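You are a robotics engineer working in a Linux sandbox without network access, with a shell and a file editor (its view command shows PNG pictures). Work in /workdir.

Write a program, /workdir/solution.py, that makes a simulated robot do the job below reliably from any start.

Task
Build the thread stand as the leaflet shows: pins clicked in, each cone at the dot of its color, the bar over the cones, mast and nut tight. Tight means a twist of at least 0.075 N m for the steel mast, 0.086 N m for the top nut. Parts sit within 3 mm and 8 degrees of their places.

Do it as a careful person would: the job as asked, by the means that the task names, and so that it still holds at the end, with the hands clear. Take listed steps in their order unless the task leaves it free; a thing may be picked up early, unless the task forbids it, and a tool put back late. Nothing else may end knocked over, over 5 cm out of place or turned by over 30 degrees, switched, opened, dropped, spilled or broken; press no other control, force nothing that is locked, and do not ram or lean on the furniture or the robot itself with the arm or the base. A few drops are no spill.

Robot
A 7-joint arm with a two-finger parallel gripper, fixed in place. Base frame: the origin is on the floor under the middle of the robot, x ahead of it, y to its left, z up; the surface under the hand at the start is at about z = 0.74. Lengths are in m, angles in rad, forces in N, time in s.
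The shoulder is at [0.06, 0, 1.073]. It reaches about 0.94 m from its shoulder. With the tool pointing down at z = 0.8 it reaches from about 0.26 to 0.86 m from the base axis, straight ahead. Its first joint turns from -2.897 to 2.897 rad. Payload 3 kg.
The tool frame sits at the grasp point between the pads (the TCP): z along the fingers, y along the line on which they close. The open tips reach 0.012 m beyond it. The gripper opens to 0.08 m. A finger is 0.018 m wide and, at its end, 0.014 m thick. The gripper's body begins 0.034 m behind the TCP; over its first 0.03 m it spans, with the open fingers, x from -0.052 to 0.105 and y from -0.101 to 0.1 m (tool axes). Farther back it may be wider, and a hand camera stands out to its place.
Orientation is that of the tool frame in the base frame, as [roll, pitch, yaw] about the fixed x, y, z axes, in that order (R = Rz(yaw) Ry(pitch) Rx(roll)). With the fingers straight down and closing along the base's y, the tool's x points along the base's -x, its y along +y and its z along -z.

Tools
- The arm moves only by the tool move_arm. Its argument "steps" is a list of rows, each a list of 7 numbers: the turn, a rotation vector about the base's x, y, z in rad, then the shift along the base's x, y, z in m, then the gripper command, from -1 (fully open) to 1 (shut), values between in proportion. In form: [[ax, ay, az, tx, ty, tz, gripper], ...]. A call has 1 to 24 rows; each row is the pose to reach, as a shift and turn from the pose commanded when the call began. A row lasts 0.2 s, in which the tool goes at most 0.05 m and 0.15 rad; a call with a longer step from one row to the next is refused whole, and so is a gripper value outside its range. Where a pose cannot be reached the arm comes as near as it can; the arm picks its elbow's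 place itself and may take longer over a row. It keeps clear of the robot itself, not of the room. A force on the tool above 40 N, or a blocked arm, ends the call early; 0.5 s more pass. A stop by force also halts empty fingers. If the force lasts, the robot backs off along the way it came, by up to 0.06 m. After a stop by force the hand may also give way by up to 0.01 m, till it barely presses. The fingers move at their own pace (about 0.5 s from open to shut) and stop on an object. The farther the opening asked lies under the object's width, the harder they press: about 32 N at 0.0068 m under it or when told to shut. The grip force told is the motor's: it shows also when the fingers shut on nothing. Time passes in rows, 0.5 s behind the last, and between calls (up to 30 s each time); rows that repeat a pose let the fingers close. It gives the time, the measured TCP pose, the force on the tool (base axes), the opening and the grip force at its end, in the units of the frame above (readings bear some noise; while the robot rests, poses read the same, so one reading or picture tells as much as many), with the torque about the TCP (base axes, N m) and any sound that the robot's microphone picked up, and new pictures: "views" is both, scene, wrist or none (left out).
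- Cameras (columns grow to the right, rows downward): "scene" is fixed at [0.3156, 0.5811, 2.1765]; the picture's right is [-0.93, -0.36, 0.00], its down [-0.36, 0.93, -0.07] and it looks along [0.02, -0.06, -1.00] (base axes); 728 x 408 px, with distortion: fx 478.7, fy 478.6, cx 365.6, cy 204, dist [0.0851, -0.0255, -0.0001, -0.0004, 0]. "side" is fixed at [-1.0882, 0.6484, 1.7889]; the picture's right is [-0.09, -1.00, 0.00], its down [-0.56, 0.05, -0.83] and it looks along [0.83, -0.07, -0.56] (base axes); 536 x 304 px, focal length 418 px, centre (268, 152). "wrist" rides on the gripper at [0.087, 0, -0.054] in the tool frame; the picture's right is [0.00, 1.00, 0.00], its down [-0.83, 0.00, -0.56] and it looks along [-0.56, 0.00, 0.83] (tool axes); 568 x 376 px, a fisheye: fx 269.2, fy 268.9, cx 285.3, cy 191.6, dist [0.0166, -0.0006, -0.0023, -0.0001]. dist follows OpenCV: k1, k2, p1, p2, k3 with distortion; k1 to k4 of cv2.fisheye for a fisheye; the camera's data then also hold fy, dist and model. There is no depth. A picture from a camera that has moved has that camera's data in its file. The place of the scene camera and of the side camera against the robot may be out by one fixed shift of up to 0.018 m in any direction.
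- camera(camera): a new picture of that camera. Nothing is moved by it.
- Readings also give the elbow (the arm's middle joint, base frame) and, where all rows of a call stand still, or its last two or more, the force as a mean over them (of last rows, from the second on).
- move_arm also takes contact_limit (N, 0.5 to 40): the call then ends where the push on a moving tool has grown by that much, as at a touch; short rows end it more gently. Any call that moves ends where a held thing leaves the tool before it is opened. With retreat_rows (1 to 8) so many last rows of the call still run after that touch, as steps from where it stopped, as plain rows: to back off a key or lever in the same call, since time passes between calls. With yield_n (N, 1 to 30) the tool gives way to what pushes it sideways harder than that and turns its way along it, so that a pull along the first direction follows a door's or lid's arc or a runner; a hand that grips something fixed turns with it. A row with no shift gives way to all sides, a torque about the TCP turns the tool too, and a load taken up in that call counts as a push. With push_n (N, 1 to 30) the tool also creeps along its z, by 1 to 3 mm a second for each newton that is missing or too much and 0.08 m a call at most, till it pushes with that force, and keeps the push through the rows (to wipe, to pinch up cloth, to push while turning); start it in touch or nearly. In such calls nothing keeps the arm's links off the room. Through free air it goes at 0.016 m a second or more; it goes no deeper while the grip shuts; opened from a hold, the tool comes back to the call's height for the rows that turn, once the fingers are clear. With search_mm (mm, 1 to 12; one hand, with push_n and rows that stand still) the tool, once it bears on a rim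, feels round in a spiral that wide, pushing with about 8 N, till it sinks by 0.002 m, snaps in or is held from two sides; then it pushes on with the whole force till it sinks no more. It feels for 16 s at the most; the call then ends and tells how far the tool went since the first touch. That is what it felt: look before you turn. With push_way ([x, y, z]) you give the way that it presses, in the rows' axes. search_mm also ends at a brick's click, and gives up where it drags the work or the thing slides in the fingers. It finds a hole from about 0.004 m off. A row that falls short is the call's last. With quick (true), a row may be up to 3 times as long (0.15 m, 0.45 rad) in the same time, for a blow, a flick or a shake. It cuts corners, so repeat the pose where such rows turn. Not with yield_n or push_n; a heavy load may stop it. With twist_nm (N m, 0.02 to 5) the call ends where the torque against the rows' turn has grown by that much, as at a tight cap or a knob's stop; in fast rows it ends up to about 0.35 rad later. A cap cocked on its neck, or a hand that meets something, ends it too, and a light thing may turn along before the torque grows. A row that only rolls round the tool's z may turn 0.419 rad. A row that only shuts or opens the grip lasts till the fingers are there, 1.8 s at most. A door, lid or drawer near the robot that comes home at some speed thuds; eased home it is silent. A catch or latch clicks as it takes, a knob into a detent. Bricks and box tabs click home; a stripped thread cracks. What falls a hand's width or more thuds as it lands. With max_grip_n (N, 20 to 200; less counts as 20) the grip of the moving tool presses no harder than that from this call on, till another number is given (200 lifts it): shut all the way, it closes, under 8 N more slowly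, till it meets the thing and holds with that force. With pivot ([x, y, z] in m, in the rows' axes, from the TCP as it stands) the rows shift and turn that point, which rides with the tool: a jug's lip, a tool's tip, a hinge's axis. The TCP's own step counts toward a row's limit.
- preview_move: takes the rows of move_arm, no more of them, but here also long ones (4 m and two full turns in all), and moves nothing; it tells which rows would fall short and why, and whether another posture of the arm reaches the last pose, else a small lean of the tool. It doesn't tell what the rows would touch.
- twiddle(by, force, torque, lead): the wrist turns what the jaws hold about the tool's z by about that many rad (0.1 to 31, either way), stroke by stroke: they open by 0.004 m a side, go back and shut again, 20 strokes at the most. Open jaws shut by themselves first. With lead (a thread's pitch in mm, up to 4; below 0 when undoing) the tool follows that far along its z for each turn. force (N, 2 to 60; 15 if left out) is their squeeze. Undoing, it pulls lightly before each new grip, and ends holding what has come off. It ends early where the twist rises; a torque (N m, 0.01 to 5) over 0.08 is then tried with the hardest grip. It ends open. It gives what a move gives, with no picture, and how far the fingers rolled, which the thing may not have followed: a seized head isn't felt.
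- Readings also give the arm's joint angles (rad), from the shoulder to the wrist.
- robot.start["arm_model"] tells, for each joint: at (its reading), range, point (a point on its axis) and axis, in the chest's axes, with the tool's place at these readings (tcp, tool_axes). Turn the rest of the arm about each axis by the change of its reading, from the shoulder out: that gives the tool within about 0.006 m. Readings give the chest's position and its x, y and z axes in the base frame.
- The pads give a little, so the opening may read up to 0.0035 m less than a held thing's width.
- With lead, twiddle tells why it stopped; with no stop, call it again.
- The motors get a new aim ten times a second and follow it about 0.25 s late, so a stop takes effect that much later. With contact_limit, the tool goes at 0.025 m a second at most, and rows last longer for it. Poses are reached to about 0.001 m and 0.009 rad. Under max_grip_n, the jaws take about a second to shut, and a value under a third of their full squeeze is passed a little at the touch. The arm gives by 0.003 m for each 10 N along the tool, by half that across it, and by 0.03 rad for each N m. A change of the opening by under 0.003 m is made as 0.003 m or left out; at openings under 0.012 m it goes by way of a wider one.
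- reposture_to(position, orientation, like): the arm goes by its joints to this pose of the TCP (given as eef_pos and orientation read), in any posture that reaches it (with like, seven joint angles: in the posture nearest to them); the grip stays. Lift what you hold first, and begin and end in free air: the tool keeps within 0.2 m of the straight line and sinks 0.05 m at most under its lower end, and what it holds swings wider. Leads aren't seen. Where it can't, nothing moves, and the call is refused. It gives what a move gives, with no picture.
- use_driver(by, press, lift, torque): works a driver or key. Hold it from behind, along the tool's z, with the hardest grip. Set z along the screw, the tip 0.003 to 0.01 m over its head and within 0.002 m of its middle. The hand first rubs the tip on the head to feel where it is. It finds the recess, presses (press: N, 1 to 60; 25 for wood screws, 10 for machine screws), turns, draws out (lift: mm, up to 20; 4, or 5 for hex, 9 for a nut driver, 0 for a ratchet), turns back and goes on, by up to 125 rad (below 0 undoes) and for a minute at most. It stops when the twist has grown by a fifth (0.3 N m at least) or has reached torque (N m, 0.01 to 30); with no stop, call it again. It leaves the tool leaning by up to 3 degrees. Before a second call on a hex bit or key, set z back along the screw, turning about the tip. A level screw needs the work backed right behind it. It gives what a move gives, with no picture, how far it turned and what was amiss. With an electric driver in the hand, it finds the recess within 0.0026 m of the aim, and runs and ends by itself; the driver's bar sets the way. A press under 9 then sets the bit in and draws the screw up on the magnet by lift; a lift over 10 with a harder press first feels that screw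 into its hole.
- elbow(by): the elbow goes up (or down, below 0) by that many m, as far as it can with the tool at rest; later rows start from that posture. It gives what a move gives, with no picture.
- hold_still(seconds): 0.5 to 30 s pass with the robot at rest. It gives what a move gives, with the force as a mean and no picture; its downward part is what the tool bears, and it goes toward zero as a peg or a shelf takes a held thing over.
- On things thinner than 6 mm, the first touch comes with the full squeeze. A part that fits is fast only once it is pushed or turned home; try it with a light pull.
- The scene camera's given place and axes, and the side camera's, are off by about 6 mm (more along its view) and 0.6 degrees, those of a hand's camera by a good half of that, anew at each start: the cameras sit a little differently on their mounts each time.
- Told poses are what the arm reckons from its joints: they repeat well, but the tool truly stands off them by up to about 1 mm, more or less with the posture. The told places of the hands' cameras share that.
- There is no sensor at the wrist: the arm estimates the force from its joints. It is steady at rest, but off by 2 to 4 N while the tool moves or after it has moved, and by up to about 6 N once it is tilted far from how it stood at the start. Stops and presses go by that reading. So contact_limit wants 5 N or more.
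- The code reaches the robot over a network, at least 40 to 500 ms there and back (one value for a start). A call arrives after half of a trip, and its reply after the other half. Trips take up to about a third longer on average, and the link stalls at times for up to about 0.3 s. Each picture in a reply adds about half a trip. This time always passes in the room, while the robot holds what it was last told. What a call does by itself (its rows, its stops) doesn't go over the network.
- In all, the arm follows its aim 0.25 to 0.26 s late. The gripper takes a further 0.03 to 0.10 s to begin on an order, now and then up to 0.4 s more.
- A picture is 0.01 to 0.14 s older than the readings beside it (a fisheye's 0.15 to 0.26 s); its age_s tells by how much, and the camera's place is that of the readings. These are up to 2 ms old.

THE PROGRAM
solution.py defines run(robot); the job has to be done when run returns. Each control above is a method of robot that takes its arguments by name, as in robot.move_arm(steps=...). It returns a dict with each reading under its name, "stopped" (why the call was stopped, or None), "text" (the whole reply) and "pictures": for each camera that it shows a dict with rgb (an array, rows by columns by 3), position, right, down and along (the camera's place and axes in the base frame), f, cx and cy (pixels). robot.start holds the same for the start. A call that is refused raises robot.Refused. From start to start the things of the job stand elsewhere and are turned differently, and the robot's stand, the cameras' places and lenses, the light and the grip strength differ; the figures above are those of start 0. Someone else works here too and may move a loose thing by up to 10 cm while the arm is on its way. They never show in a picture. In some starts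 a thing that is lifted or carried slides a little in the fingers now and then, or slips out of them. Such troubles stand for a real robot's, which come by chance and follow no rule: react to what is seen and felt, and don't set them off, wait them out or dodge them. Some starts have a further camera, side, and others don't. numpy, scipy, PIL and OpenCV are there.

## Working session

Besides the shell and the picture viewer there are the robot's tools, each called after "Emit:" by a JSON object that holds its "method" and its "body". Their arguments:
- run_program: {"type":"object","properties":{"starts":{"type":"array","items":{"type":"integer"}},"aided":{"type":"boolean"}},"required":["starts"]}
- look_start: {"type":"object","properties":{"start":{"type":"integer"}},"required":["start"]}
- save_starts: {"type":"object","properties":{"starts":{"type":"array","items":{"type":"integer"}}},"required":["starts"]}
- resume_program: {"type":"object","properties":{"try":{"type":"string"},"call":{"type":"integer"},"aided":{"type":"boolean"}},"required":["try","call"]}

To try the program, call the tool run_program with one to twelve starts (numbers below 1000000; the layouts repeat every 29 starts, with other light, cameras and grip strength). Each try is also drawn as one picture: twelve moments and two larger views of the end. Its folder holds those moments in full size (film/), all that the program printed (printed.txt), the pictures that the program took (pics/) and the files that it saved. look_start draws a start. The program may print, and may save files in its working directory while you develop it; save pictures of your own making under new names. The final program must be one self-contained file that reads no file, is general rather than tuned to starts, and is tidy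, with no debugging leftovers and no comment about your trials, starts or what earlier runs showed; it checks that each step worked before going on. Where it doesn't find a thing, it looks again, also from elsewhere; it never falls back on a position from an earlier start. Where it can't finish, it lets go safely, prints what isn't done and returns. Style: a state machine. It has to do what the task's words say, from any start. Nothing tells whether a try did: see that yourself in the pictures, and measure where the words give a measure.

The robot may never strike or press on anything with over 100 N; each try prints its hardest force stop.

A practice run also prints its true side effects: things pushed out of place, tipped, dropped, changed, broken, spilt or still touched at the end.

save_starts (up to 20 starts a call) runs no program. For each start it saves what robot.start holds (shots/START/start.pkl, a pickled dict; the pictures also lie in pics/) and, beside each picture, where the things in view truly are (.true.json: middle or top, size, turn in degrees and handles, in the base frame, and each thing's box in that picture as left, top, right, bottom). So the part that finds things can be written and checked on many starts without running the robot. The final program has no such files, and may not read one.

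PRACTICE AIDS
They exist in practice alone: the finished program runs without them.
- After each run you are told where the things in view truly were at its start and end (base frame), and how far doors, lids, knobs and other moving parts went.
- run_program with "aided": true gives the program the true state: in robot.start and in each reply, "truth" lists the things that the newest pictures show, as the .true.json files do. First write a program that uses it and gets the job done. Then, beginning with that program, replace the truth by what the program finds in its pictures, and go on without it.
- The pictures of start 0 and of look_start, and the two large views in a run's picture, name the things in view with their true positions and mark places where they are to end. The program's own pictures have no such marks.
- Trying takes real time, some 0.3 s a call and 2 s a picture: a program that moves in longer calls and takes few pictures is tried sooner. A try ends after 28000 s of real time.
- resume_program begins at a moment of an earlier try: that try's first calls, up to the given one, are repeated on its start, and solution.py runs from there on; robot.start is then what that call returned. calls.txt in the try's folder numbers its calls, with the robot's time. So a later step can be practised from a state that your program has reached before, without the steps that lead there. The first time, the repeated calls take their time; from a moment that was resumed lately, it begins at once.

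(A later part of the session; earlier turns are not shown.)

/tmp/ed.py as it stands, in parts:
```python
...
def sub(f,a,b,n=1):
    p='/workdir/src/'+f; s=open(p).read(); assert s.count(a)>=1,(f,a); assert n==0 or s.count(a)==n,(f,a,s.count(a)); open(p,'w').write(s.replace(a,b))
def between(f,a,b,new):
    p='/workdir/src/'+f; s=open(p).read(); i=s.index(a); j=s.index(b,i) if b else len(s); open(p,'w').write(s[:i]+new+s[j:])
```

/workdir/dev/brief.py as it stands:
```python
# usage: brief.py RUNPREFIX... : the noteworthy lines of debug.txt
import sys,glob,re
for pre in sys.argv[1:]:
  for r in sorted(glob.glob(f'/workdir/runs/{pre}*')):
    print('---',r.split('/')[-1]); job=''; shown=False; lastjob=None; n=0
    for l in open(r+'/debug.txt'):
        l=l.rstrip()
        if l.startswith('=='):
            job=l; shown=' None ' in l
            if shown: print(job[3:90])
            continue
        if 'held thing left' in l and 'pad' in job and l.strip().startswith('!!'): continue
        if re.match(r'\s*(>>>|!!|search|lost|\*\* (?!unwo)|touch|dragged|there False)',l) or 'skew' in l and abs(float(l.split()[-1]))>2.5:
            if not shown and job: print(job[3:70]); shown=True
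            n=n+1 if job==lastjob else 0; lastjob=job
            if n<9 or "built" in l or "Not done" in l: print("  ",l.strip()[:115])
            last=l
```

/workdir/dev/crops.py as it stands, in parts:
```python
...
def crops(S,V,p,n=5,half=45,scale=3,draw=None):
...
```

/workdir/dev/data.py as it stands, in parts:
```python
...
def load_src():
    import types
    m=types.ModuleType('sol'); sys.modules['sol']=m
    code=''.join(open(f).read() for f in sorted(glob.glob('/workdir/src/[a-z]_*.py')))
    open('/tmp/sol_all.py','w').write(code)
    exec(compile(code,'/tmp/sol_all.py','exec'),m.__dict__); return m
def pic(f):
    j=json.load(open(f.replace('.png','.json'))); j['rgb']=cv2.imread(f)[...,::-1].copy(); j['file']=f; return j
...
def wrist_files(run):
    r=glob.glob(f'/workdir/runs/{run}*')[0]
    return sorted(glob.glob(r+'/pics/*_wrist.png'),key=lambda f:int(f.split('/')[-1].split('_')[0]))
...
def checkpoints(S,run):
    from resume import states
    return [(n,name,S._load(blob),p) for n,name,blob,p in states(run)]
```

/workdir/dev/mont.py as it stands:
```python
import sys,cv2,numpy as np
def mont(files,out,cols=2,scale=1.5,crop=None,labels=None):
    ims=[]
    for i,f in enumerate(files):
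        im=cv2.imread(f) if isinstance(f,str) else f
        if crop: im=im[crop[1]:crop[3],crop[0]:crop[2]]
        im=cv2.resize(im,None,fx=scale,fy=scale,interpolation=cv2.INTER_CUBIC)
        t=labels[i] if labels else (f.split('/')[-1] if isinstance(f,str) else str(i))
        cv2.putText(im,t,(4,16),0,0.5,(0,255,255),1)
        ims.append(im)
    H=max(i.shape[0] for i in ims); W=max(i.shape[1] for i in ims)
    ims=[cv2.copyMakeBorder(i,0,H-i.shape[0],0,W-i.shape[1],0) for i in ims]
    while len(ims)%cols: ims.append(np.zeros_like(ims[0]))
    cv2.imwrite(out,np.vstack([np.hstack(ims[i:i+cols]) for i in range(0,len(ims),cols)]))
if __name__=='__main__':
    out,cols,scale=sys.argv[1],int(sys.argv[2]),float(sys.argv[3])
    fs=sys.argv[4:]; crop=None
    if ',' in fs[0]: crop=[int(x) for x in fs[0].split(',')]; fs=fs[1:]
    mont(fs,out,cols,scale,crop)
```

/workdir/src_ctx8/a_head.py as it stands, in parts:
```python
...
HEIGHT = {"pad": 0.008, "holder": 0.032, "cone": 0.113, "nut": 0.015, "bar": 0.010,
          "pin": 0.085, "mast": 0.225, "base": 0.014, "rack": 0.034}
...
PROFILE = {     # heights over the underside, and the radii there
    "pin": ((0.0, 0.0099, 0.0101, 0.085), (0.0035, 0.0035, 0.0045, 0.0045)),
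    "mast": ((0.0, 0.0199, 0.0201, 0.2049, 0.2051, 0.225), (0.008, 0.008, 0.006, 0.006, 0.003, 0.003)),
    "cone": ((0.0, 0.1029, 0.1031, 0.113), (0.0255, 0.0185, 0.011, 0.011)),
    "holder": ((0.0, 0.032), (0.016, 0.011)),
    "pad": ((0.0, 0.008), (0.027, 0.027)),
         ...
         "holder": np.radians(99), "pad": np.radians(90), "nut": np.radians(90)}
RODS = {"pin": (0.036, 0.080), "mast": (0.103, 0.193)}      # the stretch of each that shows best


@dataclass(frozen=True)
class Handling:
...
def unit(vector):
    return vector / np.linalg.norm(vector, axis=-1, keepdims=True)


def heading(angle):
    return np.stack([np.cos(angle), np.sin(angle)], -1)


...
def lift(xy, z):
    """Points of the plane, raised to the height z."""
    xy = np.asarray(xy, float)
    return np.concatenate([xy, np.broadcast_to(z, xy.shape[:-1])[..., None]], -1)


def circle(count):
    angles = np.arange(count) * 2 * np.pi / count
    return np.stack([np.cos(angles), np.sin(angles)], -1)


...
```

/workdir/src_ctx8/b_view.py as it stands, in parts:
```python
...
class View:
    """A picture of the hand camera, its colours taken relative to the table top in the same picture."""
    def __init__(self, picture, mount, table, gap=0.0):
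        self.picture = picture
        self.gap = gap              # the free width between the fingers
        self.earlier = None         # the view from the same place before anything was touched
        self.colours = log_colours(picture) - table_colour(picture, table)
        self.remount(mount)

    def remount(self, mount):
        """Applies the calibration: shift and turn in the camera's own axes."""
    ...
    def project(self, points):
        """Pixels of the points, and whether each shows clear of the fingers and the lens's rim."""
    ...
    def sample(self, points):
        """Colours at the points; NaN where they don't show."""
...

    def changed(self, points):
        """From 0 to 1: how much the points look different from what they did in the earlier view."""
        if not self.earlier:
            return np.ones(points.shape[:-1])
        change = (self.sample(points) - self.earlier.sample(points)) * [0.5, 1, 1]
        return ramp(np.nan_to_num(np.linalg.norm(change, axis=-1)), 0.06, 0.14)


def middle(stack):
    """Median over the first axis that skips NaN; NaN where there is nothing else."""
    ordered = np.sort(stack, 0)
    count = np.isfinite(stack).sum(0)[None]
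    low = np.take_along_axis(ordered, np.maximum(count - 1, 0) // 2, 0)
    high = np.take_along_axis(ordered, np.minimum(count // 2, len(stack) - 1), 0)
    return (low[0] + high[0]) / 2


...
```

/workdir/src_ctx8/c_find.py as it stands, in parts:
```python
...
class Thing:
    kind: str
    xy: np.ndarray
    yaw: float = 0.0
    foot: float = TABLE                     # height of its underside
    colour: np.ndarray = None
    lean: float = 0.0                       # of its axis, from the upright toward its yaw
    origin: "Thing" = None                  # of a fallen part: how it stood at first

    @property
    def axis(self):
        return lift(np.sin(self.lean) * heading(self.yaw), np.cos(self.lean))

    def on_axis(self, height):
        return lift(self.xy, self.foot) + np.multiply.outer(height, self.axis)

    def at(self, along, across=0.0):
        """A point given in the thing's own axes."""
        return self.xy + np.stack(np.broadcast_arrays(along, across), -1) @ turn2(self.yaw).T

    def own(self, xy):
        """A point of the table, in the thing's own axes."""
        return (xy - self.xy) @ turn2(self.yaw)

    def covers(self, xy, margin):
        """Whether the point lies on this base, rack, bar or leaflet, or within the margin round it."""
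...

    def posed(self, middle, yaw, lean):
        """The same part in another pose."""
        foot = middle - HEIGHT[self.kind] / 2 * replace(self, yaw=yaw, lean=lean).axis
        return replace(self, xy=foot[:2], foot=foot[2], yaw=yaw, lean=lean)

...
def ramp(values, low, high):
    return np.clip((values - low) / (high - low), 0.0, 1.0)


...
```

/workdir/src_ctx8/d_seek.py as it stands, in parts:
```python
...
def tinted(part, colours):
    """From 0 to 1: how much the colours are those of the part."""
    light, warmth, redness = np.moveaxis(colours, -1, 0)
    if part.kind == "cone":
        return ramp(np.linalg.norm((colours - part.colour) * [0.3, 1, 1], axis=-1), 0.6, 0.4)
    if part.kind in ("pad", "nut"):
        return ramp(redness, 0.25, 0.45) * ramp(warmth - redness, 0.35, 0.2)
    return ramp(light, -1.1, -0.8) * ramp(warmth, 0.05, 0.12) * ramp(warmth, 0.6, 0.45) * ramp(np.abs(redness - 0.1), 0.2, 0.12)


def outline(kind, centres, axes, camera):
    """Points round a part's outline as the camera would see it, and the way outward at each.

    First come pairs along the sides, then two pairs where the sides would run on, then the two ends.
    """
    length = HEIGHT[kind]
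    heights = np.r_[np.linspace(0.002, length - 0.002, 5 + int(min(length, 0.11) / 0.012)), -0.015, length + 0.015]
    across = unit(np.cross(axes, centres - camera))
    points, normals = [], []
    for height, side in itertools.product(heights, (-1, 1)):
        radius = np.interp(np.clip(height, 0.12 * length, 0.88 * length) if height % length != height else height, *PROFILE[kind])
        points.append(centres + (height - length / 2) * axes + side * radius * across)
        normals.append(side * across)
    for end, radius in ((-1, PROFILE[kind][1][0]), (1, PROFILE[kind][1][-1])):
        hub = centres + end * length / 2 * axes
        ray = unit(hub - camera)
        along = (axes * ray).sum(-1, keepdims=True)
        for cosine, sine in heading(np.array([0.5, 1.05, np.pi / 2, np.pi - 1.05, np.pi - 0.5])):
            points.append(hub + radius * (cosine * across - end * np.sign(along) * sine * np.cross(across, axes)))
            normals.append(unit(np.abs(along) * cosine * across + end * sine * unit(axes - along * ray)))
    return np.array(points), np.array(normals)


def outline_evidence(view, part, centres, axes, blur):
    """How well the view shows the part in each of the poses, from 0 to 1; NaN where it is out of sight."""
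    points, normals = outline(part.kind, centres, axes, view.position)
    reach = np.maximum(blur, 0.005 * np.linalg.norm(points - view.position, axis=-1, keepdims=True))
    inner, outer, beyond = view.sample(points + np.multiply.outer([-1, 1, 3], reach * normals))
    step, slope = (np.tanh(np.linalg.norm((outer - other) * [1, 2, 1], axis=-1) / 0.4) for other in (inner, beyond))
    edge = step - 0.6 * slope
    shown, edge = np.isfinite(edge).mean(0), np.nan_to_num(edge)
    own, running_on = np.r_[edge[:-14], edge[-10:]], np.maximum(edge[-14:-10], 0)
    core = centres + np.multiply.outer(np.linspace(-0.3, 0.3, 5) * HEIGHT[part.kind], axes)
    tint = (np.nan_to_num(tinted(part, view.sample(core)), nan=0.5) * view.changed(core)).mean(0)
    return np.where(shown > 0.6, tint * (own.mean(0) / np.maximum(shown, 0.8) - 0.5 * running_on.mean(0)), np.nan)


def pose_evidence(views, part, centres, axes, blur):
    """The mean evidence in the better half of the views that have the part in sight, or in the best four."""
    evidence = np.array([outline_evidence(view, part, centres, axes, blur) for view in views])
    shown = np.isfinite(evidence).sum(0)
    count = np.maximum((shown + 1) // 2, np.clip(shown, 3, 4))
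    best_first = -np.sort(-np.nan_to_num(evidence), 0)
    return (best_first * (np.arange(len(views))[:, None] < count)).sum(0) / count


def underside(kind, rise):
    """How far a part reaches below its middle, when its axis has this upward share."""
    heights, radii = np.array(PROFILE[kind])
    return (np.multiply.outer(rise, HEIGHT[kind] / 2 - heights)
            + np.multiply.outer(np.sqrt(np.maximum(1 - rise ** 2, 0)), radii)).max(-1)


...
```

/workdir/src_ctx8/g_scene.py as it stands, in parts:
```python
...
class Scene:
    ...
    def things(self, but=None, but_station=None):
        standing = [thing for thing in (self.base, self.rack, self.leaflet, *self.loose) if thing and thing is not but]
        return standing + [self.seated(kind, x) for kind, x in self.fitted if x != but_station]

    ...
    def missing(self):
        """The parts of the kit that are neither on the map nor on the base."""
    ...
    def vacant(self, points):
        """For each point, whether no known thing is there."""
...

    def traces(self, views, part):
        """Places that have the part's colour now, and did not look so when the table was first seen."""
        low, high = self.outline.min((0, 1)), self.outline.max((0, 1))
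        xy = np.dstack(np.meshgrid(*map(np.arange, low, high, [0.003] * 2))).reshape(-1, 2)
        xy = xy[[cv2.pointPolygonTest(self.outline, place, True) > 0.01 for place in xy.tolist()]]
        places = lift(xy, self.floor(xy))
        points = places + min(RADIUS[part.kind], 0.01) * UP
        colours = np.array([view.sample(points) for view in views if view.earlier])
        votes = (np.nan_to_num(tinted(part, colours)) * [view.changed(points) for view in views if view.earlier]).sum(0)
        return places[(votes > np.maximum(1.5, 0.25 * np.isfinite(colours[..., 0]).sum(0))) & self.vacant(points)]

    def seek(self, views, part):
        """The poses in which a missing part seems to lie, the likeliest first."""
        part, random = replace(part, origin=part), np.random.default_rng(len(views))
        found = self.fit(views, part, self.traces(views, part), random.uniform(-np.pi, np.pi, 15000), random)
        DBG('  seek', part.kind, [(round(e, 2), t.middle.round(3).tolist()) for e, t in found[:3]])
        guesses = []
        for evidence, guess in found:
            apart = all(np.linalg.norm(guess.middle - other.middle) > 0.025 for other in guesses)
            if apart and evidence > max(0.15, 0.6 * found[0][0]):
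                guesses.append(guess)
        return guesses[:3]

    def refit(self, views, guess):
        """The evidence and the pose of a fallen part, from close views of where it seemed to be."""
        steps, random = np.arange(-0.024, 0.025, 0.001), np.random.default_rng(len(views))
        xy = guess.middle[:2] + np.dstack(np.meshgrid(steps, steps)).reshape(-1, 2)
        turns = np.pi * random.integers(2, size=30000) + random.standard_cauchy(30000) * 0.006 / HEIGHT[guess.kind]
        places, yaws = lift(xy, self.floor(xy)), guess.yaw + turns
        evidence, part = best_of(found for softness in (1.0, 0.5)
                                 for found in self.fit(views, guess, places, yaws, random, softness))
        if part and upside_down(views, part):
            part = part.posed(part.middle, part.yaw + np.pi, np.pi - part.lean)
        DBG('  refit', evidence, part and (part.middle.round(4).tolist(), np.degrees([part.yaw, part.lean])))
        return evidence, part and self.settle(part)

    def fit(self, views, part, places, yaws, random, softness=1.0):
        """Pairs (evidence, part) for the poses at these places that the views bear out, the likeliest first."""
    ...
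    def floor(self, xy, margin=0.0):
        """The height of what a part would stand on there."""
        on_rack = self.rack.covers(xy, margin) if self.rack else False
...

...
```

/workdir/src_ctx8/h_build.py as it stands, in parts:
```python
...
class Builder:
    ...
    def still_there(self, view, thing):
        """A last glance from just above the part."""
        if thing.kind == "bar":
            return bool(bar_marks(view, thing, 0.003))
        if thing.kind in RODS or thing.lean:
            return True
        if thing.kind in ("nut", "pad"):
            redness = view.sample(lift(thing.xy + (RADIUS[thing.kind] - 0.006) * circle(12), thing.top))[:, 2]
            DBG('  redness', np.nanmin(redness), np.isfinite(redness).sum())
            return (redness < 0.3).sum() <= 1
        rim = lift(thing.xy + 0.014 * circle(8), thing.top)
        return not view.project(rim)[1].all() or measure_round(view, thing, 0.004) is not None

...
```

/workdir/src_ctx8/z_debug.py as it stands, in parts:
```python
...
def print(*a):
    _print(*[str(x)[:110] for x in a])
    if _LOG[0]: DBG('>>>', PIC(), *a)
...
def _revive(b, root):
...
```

```bash
cd /workdir && cp -r src src_ctx8 && python3 dev/brief.py 039 | cut -c1-140
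```

```text
--- 039_start10
holder None from [0.71 0.47] r 0.80 tilt -16/-16 lean 0 merit 0.71 rel 139 -> 149 [0.53
pad None from [0.45 0.73] r 0.83 tilt -16/-16 lean 0 merit -0.74 rel 168 -> 176 [0.54 0
   touch [-0.58  0.14  0.38] [-2.9, 1.5, 0.6] stopped in row 7: the force on the tool passed its limit at 40 N (the re
   dragged [-0.04  0.69 -0.02] None [-4.4, 3.4, 3.9] c260/p74
   ** unwind [ 0.75  1.14  0.29  1.11 -0.41  0.67 -2.88]
holder 0.125 from [0.28 0.61] r 0.65 tilt 12/12 lean 0 merit 0.73 r
   >>> c383/p119 inspect: the holder is no longer where it was
   ** unwind [ 1.51  0.63 -0.29  1.9  -0.03  0.54  1.14]
nut 0.0 from [0.53 0.16] r 0.49 tilt -4/-4 lean 0 merit 0.78 rel 11
   >>> c587/p179 The stand is built.
--- 039_start13
holder None from [0.67 0.46] r 0.76 tilt 4/4 lean 0 merit 0.94 rel 18 -> 10 [0.55 0.58]
holder None from [0.78 0.35] r 0.80 tilt 8/8 lean 0 merit 0.55 rel 9 -> 99 [0.78 0.02]
mast 0.0 from [0.27 0.76] r 0.79 tilt 4/4 lean 0 merit 0.81 rel 15 
   >>> c79/p31 pick: the mast slipped out of the fingers
   ** unwind [ 1.22  0.86  0.14  1.02 -0.09  1.2  -0.24]
pad -0.055 from [0.32 0.48] r 0.54 tilt -8/-8 lean 0 merit 0.71 rel
   !! 258 move_arm left tool in touch move
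pad 0.055 from [0.18 0.63] r 0.64 tilt 12/12 lean 0 merit 0.61 rel 
   >>> c277/p92 carry: the pad has slid in the fingers
   >>> c281/p93 carry: the pad has slid in the fingers
   ** unwind [ 0.99  0.78  0.37  1.81 -0.09  0.62 -1.63]
pad None from [0.51 0.75] r 0.87 tilt -35/-35 lean 0 merit 0.30 rel 161 -> 129 [0.36 0.
cone None from [0.58 0.14] r 0.54 tilt 0/0 lean 0 merit -0.82 rel 24 -> 22 [0.56 0.17]
holder None from [0.62 0.1 ] r 0.57 tilt 0/0 lean 0 merit 0.78 rel -10 -> 52 [ 0.71 -0.
nut 0.0 from [0.42 0.24] r 0.44 tilt -12/-12 lean 0 merit 0.70 rel 
   >>> c705/p203 The stand is built.
--- 039_start14
pin -0.055 from [0.35 0.64] r 0.70 tilt -30/-30 lean 0 merit 0.75 r
   search [-1.34 -3.47 -5.3 ]   it sank and bears again, or is h
pin 0.055 from [0.38 0.61] r 0.69 tilt -30/-30 lean 0 merit 0.74 re
   search [-1.37  0.19 -5.39]   it sank and bears again, or is h
pin 0.125 from [0.42 0.59] r 0.69 tilt -8/-8 lean 0 merit 0.87 rel 
   !! 146 move_arm thud stopped in row 14: the held thing left the tool; the commanded pose is now the measured one
   >>> c147/p47 carry: the pin slipped out of the fingers
   ** unwind [ 0.82  0.35 -0.03  1.84 -0.12  1.04 -0.88]
pin None from [0.5  0.43] r 0.62 tilt -20/-20 lean 90 merit 0.23 rel 52 -> -114 [0.13 0
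   ** unwind [ 1.57  0.76 -0.14  1.8   0.81  0.59  1.32]
   ** unwind [ 2.07 -0.1  -1.34  2.18 -0.12  0.98 -2.92]
pad -0.055 from [0.24 0.48] r 0.51 tilt -4/-4 lean 0 merit 0.57 rel
   >>> c260/p100 inspect: a rack is no longer where it was
   ** unwind [ 0.3  -0.1   0.9   2.18  0.04  1.08 -0.57]
pad -0.055 from [0.24 0.48] r 0.51 tilt -4/-4 lean 0 merit 0.57 rel
   >>> c298/p124 carry: the pad has slid in the fingers
   >>> c302/p125 carry: the pad has slid in the fingers
   ** steer 4 c311/p125 [0.2, 0.0, 0.3] stopped in row 2: the force on the tool changed by as much as was asked; the c
   ** unwind [ 1.49  0.51 -0.24  2.29  0.22  0.42 -0.68]
   ** unwind [ 0.69  0.87 -1.08  1.    0.74  1.62 -0.29]
nut 0.0 from [0.49 0.12] r 0.45 tilt -8/-8 lean 0 merit 0.71 rel 15
   >>> c700/p237 The stand is built.
--- 039_start15
holder 0.055 from [0.2 0.5] r 0.52 tilt 4/4 lean 0 merit 0.50 rel 1
   !! 292 move_arm thud stopped in row 11: the held thing left the tool; the commanded pose is now the measured one
   >>> c293/p85 carry: the holder slipped out of the fingers
   ** unwind [ 1.31 -0.02 -0.02  2.16  0.02  1.07 -2.91]
cone -0.125 from [0.71 0.07] r 0.66 tilt 0/0 lean 0 merit 0.91 rel 
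   !! 451 move_arm thud stopped in row 15: the held thing left the tool; the commanded pose is now the measured one
   >>> c452/p140 carry: the cone slipped out of the fingers
   ** unwind [ 1.11 -0.01 -0.26  2.4  -0.01  0.76 -0.8 ]
cone None from [0.41 0.17] r 0.39 tilt -8/-8 lean 94 merit 0.28 rel -18 -> -21 [ 0.67 -
   ** unwind [ 0.17  0.75 -0.35  1.81  0.41  0.8   0.09]
cone None from [ 0.6  -0.05] r 0.54 tilt -35/59 lean 94 merit 0.34 rel -24 -> 98 [ 0.65
   ** unwind [-0.39  0.74  0.    1.7   0.94  1.39 -2.49]
nut 0.0 from [0.53 0.14] r 0.49 tilt -4/-4 lean 0 merit 0.76 rel 24
   >>> c705/p247 The stand is built.
--- 039_start16
pin -0.055 from [0.51 0.6 ] r 0.75 tilt -16/-16 lean 0 merit 0.74 r
   search [ 0.65  5.21 -6.2 ]   it sank and bears again, or is h
pin 0.055 from [0.47 0.62] r 0.74 tilt -30/-30 lean 0 merit 0.72 re
   search [-0.7 -0.7 -5.6]   it sank and bears again, or is h
pad 0.055 from [0.56 0.54] r 0.74 tilt 8/8 lean 0 merit 0.30 rel 43
   >>> c201/p62 carry: the pad has slid in the fingers
   >>> c205/p63 carry: the pad has slid in the fingers
   ** unwind [ 0.68  0.95  0.15  1.43 -0.04  0.67 -0.78]
pad 0.125 from [0.27 0.47] r 0.52 tilt -20/-20 lean 0 merit 0.83 re
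   >>> c305/p100 carry: the pad slipped out of the fingers
   ** unwind [ 0.82  0.06 -0.17  2.4   0.08  1.03  0.13]
   >>> c357/p133 choose: no pad is to be seen
   ** unwind [-0.09  0.23  0.78  2.16 -0.22  0.83 -2.41]
pad None from [0.38 0.27] r 0.42 tilt -12/-12 lean 23 merit -0.92 rel -2 -> -6 [0.36 0.
   touch [ -0.23   0.17 -11.53] [-0.6, 1.7, 2.2] None
   dragged [  0.33   0.79 -13.73] None [0.1, 0.3, 0.7] c416/p169
   ** unwind [-0.1   0.42  0.78  2.49 -0.52  0.62  0.46]
pad None from [0.55 0.34] r 0.60 tilt -8/-8 lean 58 merit -0.91 rel 77 -> 77 [0.47 0.3 
   touch [  0.09  -0.29 -11.79] [-2.6, 0.7, 0.4] None
   dragged [  0.21  -0.51 -13.99] None [-0.3, 0.7, 1.4] c478/p210
   ** unwind [ 0.95  0.33 -0.28  2.34 -0.09  0.52 -1.21]
pad None from [0.62 0.26] r 0.62 tilt -45/-45 lean 78 merit -0.88 rel -124 -> -125 [0.5
   touch [  0.16  -0.55 -11.78] [-2.2, 0.6, 1.6] None
   dragged [  0.33  -0.28 -13.38] None [-2.5, 0.8, 2.7] c550/p256
   ** unwind [-0.54  0.62  0.92  2.29  1.09  0.27  0.89]
pad None from [0.38 0.27] r 0.42 tilt -12/-12 lean 26 merit -0.95 rel 3 -> -1 [0.36 0.2
   touch [  0.15  -0.26 -12.24] [-0.6, 1.2, 0.8] None
   dragged [ -0.3    0.1  -14.04] None [0.5, -0.1, -0.5] c619/p303
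   ** unwind [ 0.58  0.29  0.18  2.52 -0.09  0.55  0.07]
pad None from [0.55 0.34] r 0.60 tilt -12/-12 lean 63 merit -0.93 rel 73 -> 72 [0.47 0.
   touch [ -0.12   0.24 -11.96] [0.5, 0.4, 0.6] None
   dragged [ -0.36  -0.26 -13.96] None [0.3, 1.0, 0.5] c687/p348
   ** unwind [ 0.36  0.35  0.28  2.3  -0.51  0.63 -0.82]
pad None from [0.55 0.34] r 0.60 tilt -8/-8 lean 57 merit -0.94 rel 77 -> 76 [0.47 0.3 
   touch [  0.2   -0.85 -11.91] [-1.5, 1.4, 1.6] None
   dragged [ -0.05   0.14 -13.61] None [-0.2, 2.4, 1.5] c757/p394
   ** unwind [ 0.62  0.32  0.02  2.34 -0.28  0.54 -1.08]
   >>> c819/p438 choose: no pad is to be seen
   ** unwind [ 0.27  0.15  0.48  2.73 -0.26  0.29 -2.35]
pad None from [0.38 0.28] r 0.42 tilt -30/-9 lean 21 merit 0.48 rel -19 -> 43 [0.21 0.6
   ** unwind [ 1.46  0.88 -0.1   1.51 -0.03  0.87 -0.69]
nut 0.0 from [0.62 0.06] r 0.56 tilt 0/0 lean 0 merit 0.93 rel 14 -
   done c1194/p570 4443.3 skew -4.2
   >>> c1197/p570 The stand is built.
--- 039_start20
nut 0.0 from [0.43 0.16] r 0.41 tilt -12/-12 lean 0 merit 0.67 rel 
   >>> c526/p138 The stand is built.
--- 039_start21
pad 0.055 from [0.14 0.68] r 0.69 tilt -4/-4 lean 0 merit 0.61 rel 
   >>> c204/p62 fit: the pad did not find its place
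   >>> c208/p63 carry: the pad has slid in the fingers
   ** unwind [ 1.4   0.87  0.07  1.54 -0.06  0.8   0.26]
holder 0.055 from [0.31 0.46] r 0.52 tilt -4/-4 lean 0 merit 0.61 r
   >>> c346/p110 inspect: the holder is no longer where it was
   ** unwind [ 1.11  0.4  -0.04  2.2   0.01  0.61 -0.16]
nut 0.0 from [0.5  0.13] r 0.46 tilt -8/-8 lean 0 merit 0.68 rel -3
   >>> c604/p186 The stand is built.
--- 039_start22
pin 0.055 from [0.4  0.62] r 0.71 tilt -30/-30 lean 0 merit 0.74 re
   search [-2.2  -1.48 -5.6 ]   it sank and bears again, or is h
bar 0.0 from [0.41 0.22] r 0.42 tilt -20/-20 lean 0 merit 0.84 rel 
   search [  0.17  -1.85 -17.4 ]   it sank and bears again, or is h
nut 0.0 from [0.57 0.09] r 0.52 tilt -4/-4 lean 0 merit 0.85 rel 10
   done c511/p136 1656.5 skew -4.2
   >>> c514/p136 The stand is built.
```

```bash
cd /workdir && grep -n "touch" runs/039_start10/debug.txt | cut -c1-400; grep -n -A200 "c305/p100" runs/039_start16/debug.txt | grep -v "survey\|unw" | grep "seek\|refit\|close\|==\|sits\|>>>" | cut -c1-190 | head -50
```

```text
130:  touch [-0.58  0.14  0.38] [-2.9, 1.5, 0.6] stopped in row 7: the force on the tool passed its limit at 40 N (the readings are from after the stop); the commanded pose is now the measured one
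146:>>> c305/p100 carry: the pad slipped out of the fingers
150-  seek pad [((0.5), [0.38, 0.274, 0.755]), ((0.5), [0.38, 0.274, 0.755]), ((0.5), [0.626, 0.281, 0.767])]
151-  refit 0.3071 ([0.3709, 0.273, 0.7563], ([-161.8 ,   27.84]))
152-  close c341/p125
153-  refit 0.3369 ([0.6168, 0.297, 0.7783], ([50.37, 82.62]))
154-  close c349/p129
155-  refit 0.3365 ([0.5521, 0.3478, 0.7746], ([320.93,  47.4 ]))
156-  close c357/p133
157->>> c357/p133 choose: no pad is to be seen
161-  seek pad [((0.49), [0.38, 0.274, 0.754]), ((0.49), [0.38, 0.274, 0.754]), ((0.47), [0.626, 0.283, 0.768])]
162-  refit 0.3321 ([0.3821, 0.273, 0.7534], ([328.4 ,  23.42]))
163-  close c392/p158
164-  refit 0.3214 ([0.6207, 0.2677, 0.7828], ([140.3 ,  84.52]))
165-  close c401/p162
166-  refit 0.309 ([0.4966, 0.3886, 0.7803], ([315.98,  88.32]))
167-  close c407/p166
168-== pad None from [0.38 0.27] r 0.42 tilt -12/-12 lean 23 merit -0.92 rel -2 -> -6 [0.36 0.29]
175-  seek pad [((0.48), [0.379, 0.274, 0.754]), ((0.48), [0.379, 0.274, 0.753]), ((0.45), [0.381, 0.294, 0.748])]
176-  refit 0.3369 ([0.3802, 0.2774, 0.7533], ([45.95, 23.23]))
177-  close c463/p203
178-  refit 0.3619 ([0.5484, 0.3426, 0.7801], ([-57.19,  57.59]))
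179-  close c470/p207
180-== pad None from [0.55 0.34] r 0.60 tilt -8/-8 lean 58 merit -0.91 rel 77 -> 77 [0.47 0.3 ]
187-  seek pad [((0.53), [0.626, 0.281, 0.765]), ((0.53), [0.626, 0.281, 0.764]), ((0.51), [0.494, 0.394, 0.764])]
188-  refit 0.3272 ([0.6165, 0.2653, 0.7781], ([151.17,  78.43]))
189-  close c523/p245
190-  refit 0.2921 ([0.4829, 0.4097, 0.7675], ([86.15, 20.78]))
191-  close c531/p249
192-  refit 0.3261 ([0.5395, 0.3709, 0.7749], ([228.56,  55.04]))
193-  close c540/p253
194-== pad None from [0.62 0.26] r 0.62 tilt -45/-45 lean 78 merit -0.88 rel -124 -> -125 [0.56 0.24]
201-  seek pad [((0.51), [0.379, 0.274, 0.754]), ((0.51), [0.379, 0.274, 0.754]), ((0.45), [0.382, 0.293, 0.748])]
202-  refit 0.3199 ([0.376, 0.2787, 0.7558], ([109.86,  25.14]))
203-  close c599/p292
204-  refit 0.3223 ([0.4962, 0.3892, 0.7792], ([133.04,  88.  ]))
205-  close c605/p296
206-  refit 0.3692 ([0.3812, 0.2734, 0.7534], ([333.52,  25.93]))
207-  close c610/p300
208-== pad None from [0.38 0.27] r 0.42 tilt -12/-12 lean 26 merit -0.95 rel 3 -> -1 [0.36 0.29]
215-  seek pad [((0.51), [0.626, 0.282, 0.767]), ((0.51), [0.626, 0.282, 0.767]), ((0.48), [0.544, 0.352, 0.767])]
216-  refit 0.3127 ([0.6184, 0.2687, 0.781], ([312.13,  71.23]))
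217-  close c665/p337
218-  refit 0.3481 ([0.5497, 0.3408, 0.7762], ([-61.87,  63.39]))
219-  close c672/p341
220-  refit 0.3155 ([0.4964, 0.3886, 0.7792], ([-46.57,  89.51]))
221-  close c678/p345
222-== pad None from [0.55 0.34] r 0.60 tilt -12/-12 lean 63 merit -0.93 rel 73 -> 72 [0.47 0.3 ]
229-  seek pad [((0.5), [0.38, 0.274, 0.755]), ((0.5), [0.38, 0.274, 0.755]), ((0.46), [0.383, 0.294, 0.75])]
230-  refit 0.3116 ([0.3809, 0.2718, 0.7547], ([-51.75,  21.45]))
231-  close c735/p383
```

```bash
cd /workdir && cat dev/pv.py; python3 dev/pv.py 039_start16 3 0.9 122 123 124 125 126 127
```

```text
# usage: pv.py run cols scale [crop] idx...   (idx = n-th wrist picture)
import sys,glob; sys.path.insert(0,'/workdir/dev')
from mont import mont
r=glob.glob(f'/workdir/runs/{sys.argv[1]}*')[0]; F=sorted(glob.glob(r+'/pics/*_wrist.png'),key=lambda f:int(f.split('/')[-1].split('_')[0]))
a=sys.argv[4:]; crop=None
if ',' in a[0]: crop=[int(x) for x in a[0].split(',')]; a=a[1:]
mont([F[int(i)] for i in a],'/workdir/v/a.png',int(sys.argv[2]),float(sys.argv[3]),crop,labels=a)
```

View /workdir/v/a.png

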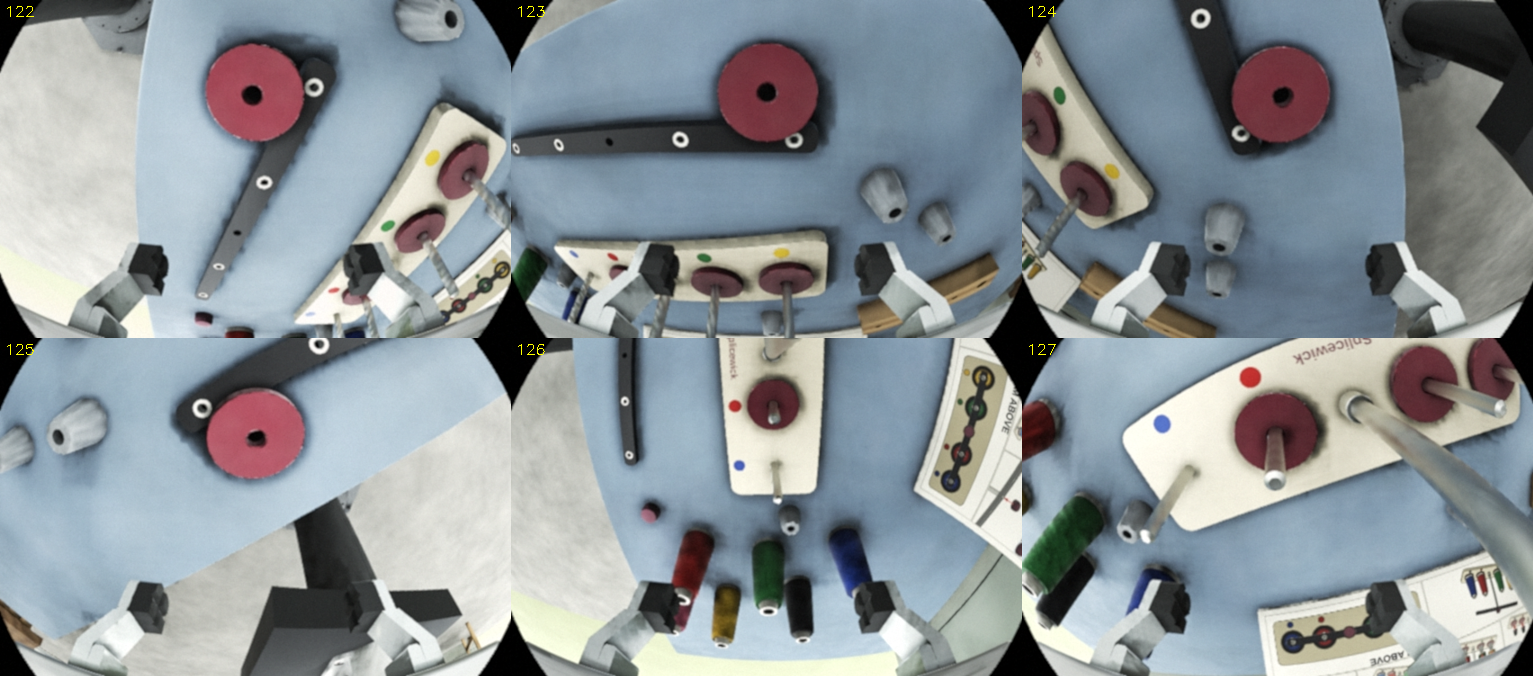

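```bash
cd /workdir && cat > /tmp/e12.py <<'E'
import sys; sys.path.insert(0,'/workdir/dev')
from ed import *
between('d_seek.py','def outline(kind','def pose_evidence','''def outline(kind, centres, axes, camera):
    """Points round a part's outline as the camera would see it, and the way outward at each.

    First come pairs along the sides, then two pairs where the sides would run on, then the two ends.
    """
    length = HEIGHT[kind]
    heights = np.linspace(0.002, length - 0.002, 5 + int(min(length, 0.11) / 0.012))
    radii = np.interp(np.r_[heights, 0.12 * length, 0.88 * length], *PROFILE[kind])
    across = unit(np.cross(axes, centres - camera))
    points, normals = [], []
    for (height, radius), side in itertools.product(zip([*heights, -0.015, length + 0.015], radii), (-1, 1)):
        points.append(centres + (height - length / 2) * axes + side * radius * across)
        normals.append(side * across)
    for end, radius in ((-1, PROFILE[kind][1][0]), (1, PROFILE[kind][1][-1])):
        hub = centres + end * length / 2 * axes
        ray = unit(hub - camera)
        along = (axes * ray).sum(-1, keepdims=True)
        for cosine, sine in heading(np.array([0.5, 1.05, np.pi / 2, np.pi - 1.05, np.pi - 0.5])):
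            points.append(hub + radius * (cosine * across - end * np.sign(along) * sine * np.cross(across, axes)))
            normals.append(unit(np.abs(along) * cosine * across + end * sine * unit(axes - along * ray)))
    return np.array(points), np.array(normals)


def outline_evidence(view, part, centres, axes, blur):
    """How well the view shows the part in each of the poses, from 0 to 1; NaN where it is out of sight."""
    points, normals = outline(part.kind, centres, axes, view.position)
    reach = np.maximum(blur, 0.005 * np.linalg.norm(points - view.position, axis=-1, keepdims=True))
    inner, outer, beyond = view.sample(points + np.multiply.outer([-1, 1, 3], reach * normals))
    step, slope = (np.tanh(np.linalg.norm((outer - other) * [1, 2, 1], axis=-1) / 0.4) for other in (inner, beyond))
    edge = step - 0.6 * slope
    shown, edge = np.isfinite(edge).mean(0), np.nan_to_num(edge)
    match = np.r_[edge[:-14], edge[-10:]].mean(0) / np.maximum(shown, 0.8)
    if part.kind in DISCS:
        core = centres + 0.65 * (points[-10:] - centres)
    else:
        core = centres + np.multiply.outer(np.linspace(-0.3, 0.3, 5) * HEIGHT[part.kind], axes)
        match -= 0.5 * np.maximum(edge[-14:-10], 0).mean(0)
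    tint = (np.nan_to_num(tinted(part, view.sample(core)), nan=0.5) * view.is_new(core)).mean(0)
    return np.where(shown > 0.6, tint * match, np.nan)


''')
sub('d_seek.py','if part.kind in ("pad", "nut"):','if part.kind in DISCS:')
sub('a_head.py','''# the stretch of each that shows best
''','''# the stretch of each that shows best
DISCS = ("pad", "nut")                                      # flat and red
GREYS = ("pin", "mast", "holder")
''')
sub('h_build.py','if thing.kind in ("nut", "pad"):','if thing.kind in DISCS:')
between('b_view.py','    def changed(self','def middle(','''    def discount(self, things):
        """Marks the pixels that these known, round things fill."""
        self.explained[:] = 0
        for thing in things:
            pixels, shows = self.project(thing.rims)
            if shows.any():
                cv2.fillConvexPoly(self.explained, cv2.convexHull(pixels.round().astype(np.int32)), 1)

    def is_new(self, points):
        """From 0 to 1: how much the points show something that is neither known nor in the earlier view."""
        pixels, shows = self.project(points)
        columns, rows = np.moveaxis(np.where(shows[..., None], pixels, 0).round().astype(int), -1, 0)
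        new = 1.0 - shows * self.explained[rows, columns]
        if self.earlier:
            change = (self.sample(points) - self.earlier.sample(points)) * [0.5, 1, 1]
            new *= ramp(np.nan_to_num(np.linalg.norm(change, axis=-1)), 0.06, 0.14)
        return new


''')
sub('b_view.py','''        self.remount(mount)

    def remount''','''        self.explained = np.zeros(self.colours.shape[:2], np.uint8)
        self.remount(mount)

    def remount''')
sub('c_find.py','''    def posed(self, middle''','''    @property
    def rims(self):
        """Points round both ends of a round part."""
        heights, radii = PROFILE[self.kind]
        across = lift(heading(self.yaw + np.pi / 2), 0.0)
        ring = circle(16) @ np.array([across, np.cross(self.axis, across)])
        return np.concatenate([self.on_axis(heights[end]) + radii[end] * ring for end in (0, -2, -1)])

    def posed(self, middle''')
sub('g_scene.py','view.changed(points)','view.is_new(points)')
sub('g_scene.py','''    def traces(self, views, part):''','''    def discount(self, views, part):
        """Has the views pass over the known things that could be taken for the part."""
        alike = [thing for thing in self.things() if thing.kind in PROFILE and (thing.kind in GREYS) == (part.kind in GREYS)]
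        for view in views:
            view.discount(alike)

    def traces(self, views, part):''')
sub('g_scene.py','''        found = self.fit(views, part, self.traces(''','''        self.discount(views, part)
        found = self.fit(views, part, self.traces(''')
sub('g_scene.py','''        places, yaws = lift(xy, self.floor(xy)), guess.yaw + turns
''','''        places, yaws = lift(xy, self.floor(xy)), guess.yaw + turns
        self.discount(views, guess)
''')
E
python3 /tmp/e12.py; dev/build.sh; cat dev/data.py
cat > dev/reseek.py <<'E'
# usage: reseek.py RUN [n...] : redo each SEEK of a run offline (survey views, then first four close views); overlay in v/a.png
import sys,time,re; sys.path.insert(0,'/workdir/dev')
from crops import *
S=load_src(); rows=[]
for spec in sys.argv[1:]:
    run,*which=spec.split(':'); C=checkpoints(S,run); F=wrist_files(run); k=-1
    for i,c in enumerate(C[:-1]):
        if c[1]!='SEEK' or not c[2].scene.missing(): continue
        k+=1
        if which and str(k) not in which: continue
        B=c[2]; S._revive(B,getattr(B,'root',glob.glob(f'/workdir/runs/{run}*')[0])); sc=B.scene; a=C[i-1][3]+1
        V=[S.View(pic(f),sc.mount,sc.table,0.08) for f in F[a:c[3]+1]]
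        for v in V:
            e=min((e for _,e in B.tour),key=lambda e:np.linalg.norm(e.position-v.position)+np.abs(e.axes-v.axes).sum())
            if np.linalg.norm(e.position-v.position)<0.01 and V.index(v)<len(B.tour)+2: v.earlier=e
        part=sc.missing()[0]; print(run,c[0]); G=sc.seek(V,part)
        W=[S.View(pic(f),sc.mount,sc.table,0.08) for f in F[c[3]+1:C[i+1][3]+1]]
        for g in G:
            w=[v for v in W if np.linalg.norm(v.position[:2]-g.middle[:2])<0.09]
            if len(w)<3: print('   no close views of',g.middle.round(3).tolist()); continue
            e,p=sc.refit(w,g)
            if p:
                half=int(np.clip(S.HEIGHT[p.kind]*1400,75,150)); half=75 if half<110 else 150
                rows.append(crops(S,w,p.middle,4,half,150//half,draw=lambda v:S.outline(p.kind,p.middle[None],p.axis[None],v.position)[0]))
if rows: cv2.imwrite('v/a.png',np.vstack(rows[:5]))
E
time python3 dev/reseek.py 039_start16:0:1:3
```

```text
2551 solution.py
import sys,glob,json,pickle,cv2,numpy as np
sys.path.insert(0,'/workdir/dev')
from mont import mont
def load_src():
    import types
    m=types.ModuleType('sol'); sys.modules['sol']=m
    code=''.join(open(f).read() for f in sorted(glob.glob('/workdir/src/[a-z]_*.py')))
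    open('/tmp/sol_all.py','w').write(code)
    exec(compile(code,'/tmp/sol_all.py','exec'),m.__dict__); return m
def pic(f):
    j=json.load(open(f.replace('.png','.json'))); j['rgb']=cv2.imread(f)[...,::-1].copy(); j['file']=f; return j
def pics(run,cam='wrist'):
    return [pic(f) for f in sorted(glob.glob(f'/workdir/runs/{run}/pics/*_{cam}.png'))]
def truth(start):
    T={}
    for f in glob.glob(f'/workdir/shots/{start%29}/pics/*.true.json'):
        j=json.load(open(f)); j=j if isinstance(j,list) else j.get('things',j)
        for t in j: T[(t['name'],tuple(t['centre']))]=t
    return list(T.values())
def tobgr(c):
    L,a,b=np.moveaxis(c,-1,0); r=L+(a+b)/3; 
    im=np.exp(np.dstack([r-a,r-b,r]))*np.array([170,150,125])
    return np.nan_to_num(im).clip(0,255).astype(np.uint8)
def wrist_files(run):
    r=glob.glob(f'/workdir/runs/{run}*')[0]
    return sorted(glob.glob(r+'/pics/*_wrist.png'),key=lambda f:int(f.split('/')[-1].split('_')[0]))
def replay(S,run,n=None,survey=True):
    """Builder after explore+survey from a run's pictures"""
    import re
    r=glob.glob(f'/workdir/runs/{run}*')[0]; st=int(r.split('start')[-1])
    if n is None: n=int(re.search(r'views (\d+)',open((glob.glob(r+'/debug.txt')+[r+'/printed.txt'])[0]).read()).group(1))
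    class R: pass
    F=wrist_files(run); rb=R(); rb.start=pickle.load(open(f'/workdir/shots/{st%29}/start.pkl','rb')); rb.start['pictures']['wrist']=pic(F[0]); B=S.Builder(rb)
    P=[pic(f) for f in F[1:n+1]]; B.table=np.median([S.table_colour(p) for p in P[:6]],0)
    V=[S.View(p,B.mount,B.table) for p in P]
    B.mount,B.base=S.calibrate(V,B.find_base(V),np.zeros(6))
    B.white=S.plate_colour(V,B.base,0.09,0.03); B.dots={x:S.plate_colour(V,B.base,x,-0.04)-B.white for x in S.STATIONS}; B.views=V; B.V=V
    B.get=lambda i:S.View(pic(F[i]),B.mount,B.table)
    if survey: B.survey()
    return B
def checkpoints(S,run):
    from resume import states
    return [(n,name,S._load(blob),p) for n,name,blob,p in states(run)]
039_start16 332
  seek pad [((0.65), [0.378, 0.274, 0.753]), ((0.65), [0.378, 0.274, 0.753]), ((0.51), [0.393, 0.271, 0.768])]
  refit 0.5444 ([0.3763, 0.273, 0.7542], ([201.94,  19.41]))
039_start16 383
  seek pad [((0.66), [0.379, 0.275, 0.753]), ((0.65), [0.378, 0.275, 0.753]), ((0.52), [0.393, 0.271, 0.768])]
  refit 0.5309 ([0.3765, 0.2736, 0.7545], ([170.23,  12.02]))
039_start16 517
  seek pad [((0.63), [0.378, 0.275, 0.753]), ((0.63), [0.378, 0.275, 0.753]), ((0.54), [0.367, 0.277, 0.769])]
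   no close views of [0.378, 0.275, 0.753]
real	1m26.496s
user	1m27.836s
sys	0m3.349s
```

View /workdir/v/a.png

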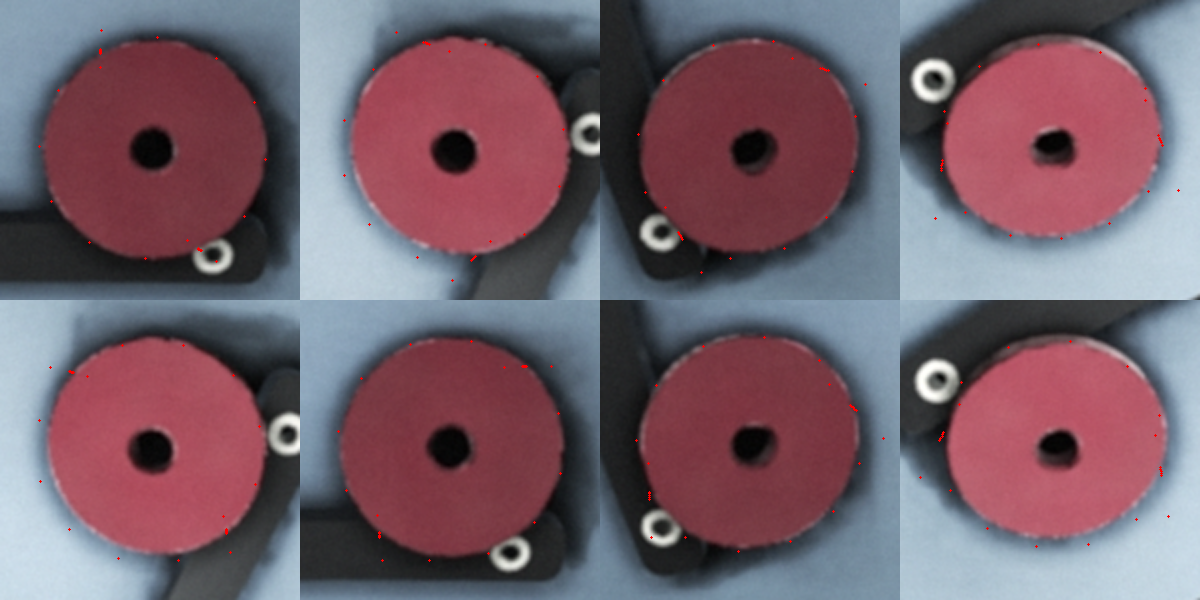

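```bash
cd /workdir && cat > /tmp/t2.py <<'E'
import sys; sys.path.insert(0,'/workdir/dev')
from crops import *
S=load_src(); run='039_start16'
C=[c for c in checkpoints(S,run) if c[0]==332 and c[1]=='SEEK'][-1]; sc=C[2].scene; F=wrist_files(run)
t=sc.missing()[0]
V=[S.View(pic(F[i]),sc.mount,sc.table,0.08) for i in (122,123,124,125)]
print([v.position.round(3) for v in V])
from scipy.optimize import differential_evolution as de
def f(x,blur): 
    a=S.unit(np.c_[x[3],x[4],np.ones(x.shape[1])]); return -S.pose_evidence(V,t,x[:3].T,a,blur)
rows=[]
for blur in (0.0025,0.001,0):
    r=de(f,[(0.37,0.39),(0.265,0.285),(0.742,0.76),(-.5,.5),(-.5,.5)],args=(blur,),vectorized=True,updating='deferred',popsize=100,maxiter=150,polish=False,tol=1e-4)
    x=r.x; p=t.posed(x[:3],np.arctan2(x[4],x[3]),np.arctan(np.hypot(x[3],x[4]))); print(blur,-r.fun,x[:3].round(4).tolist(),np.degrees([p.yaw,p.lean]),x[2]-S.underside('pad',p.axis[2]),sc.vacant(p.middle[None]))
    rows.append(crops(S,V,p.middle,4,75,2,draw=lambda v:S.outline(p.kind,p.middle[None],p.axis[None],v.position)[0]))
cv2.imwrite('v/a.png',np.vstack(rows[1:]))
E
python3 /tmp/t2.py
```

```text
[array([0.35, 0.29, 0.88]), array([0.35, 0.25, 0.88]), array([0.39, 0.24, 0.88]), array([0.42, 0.28, 0.88])]
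0.0025 0.6565252189402807 [0.3779, 0.2721, 0.7582] [-30.79   9.72] 0.7496565571509194 [ True]
0.001 0.5963644276695491 [0.376, 0.2739, 0.7544] [172.64  15.79] 0.7432276249253964 [ True]
0 0.5472864982963154 [0.376, 0.2731, 0.754] [-160.8    20.22] 0.7409455691210306 [ True]
```

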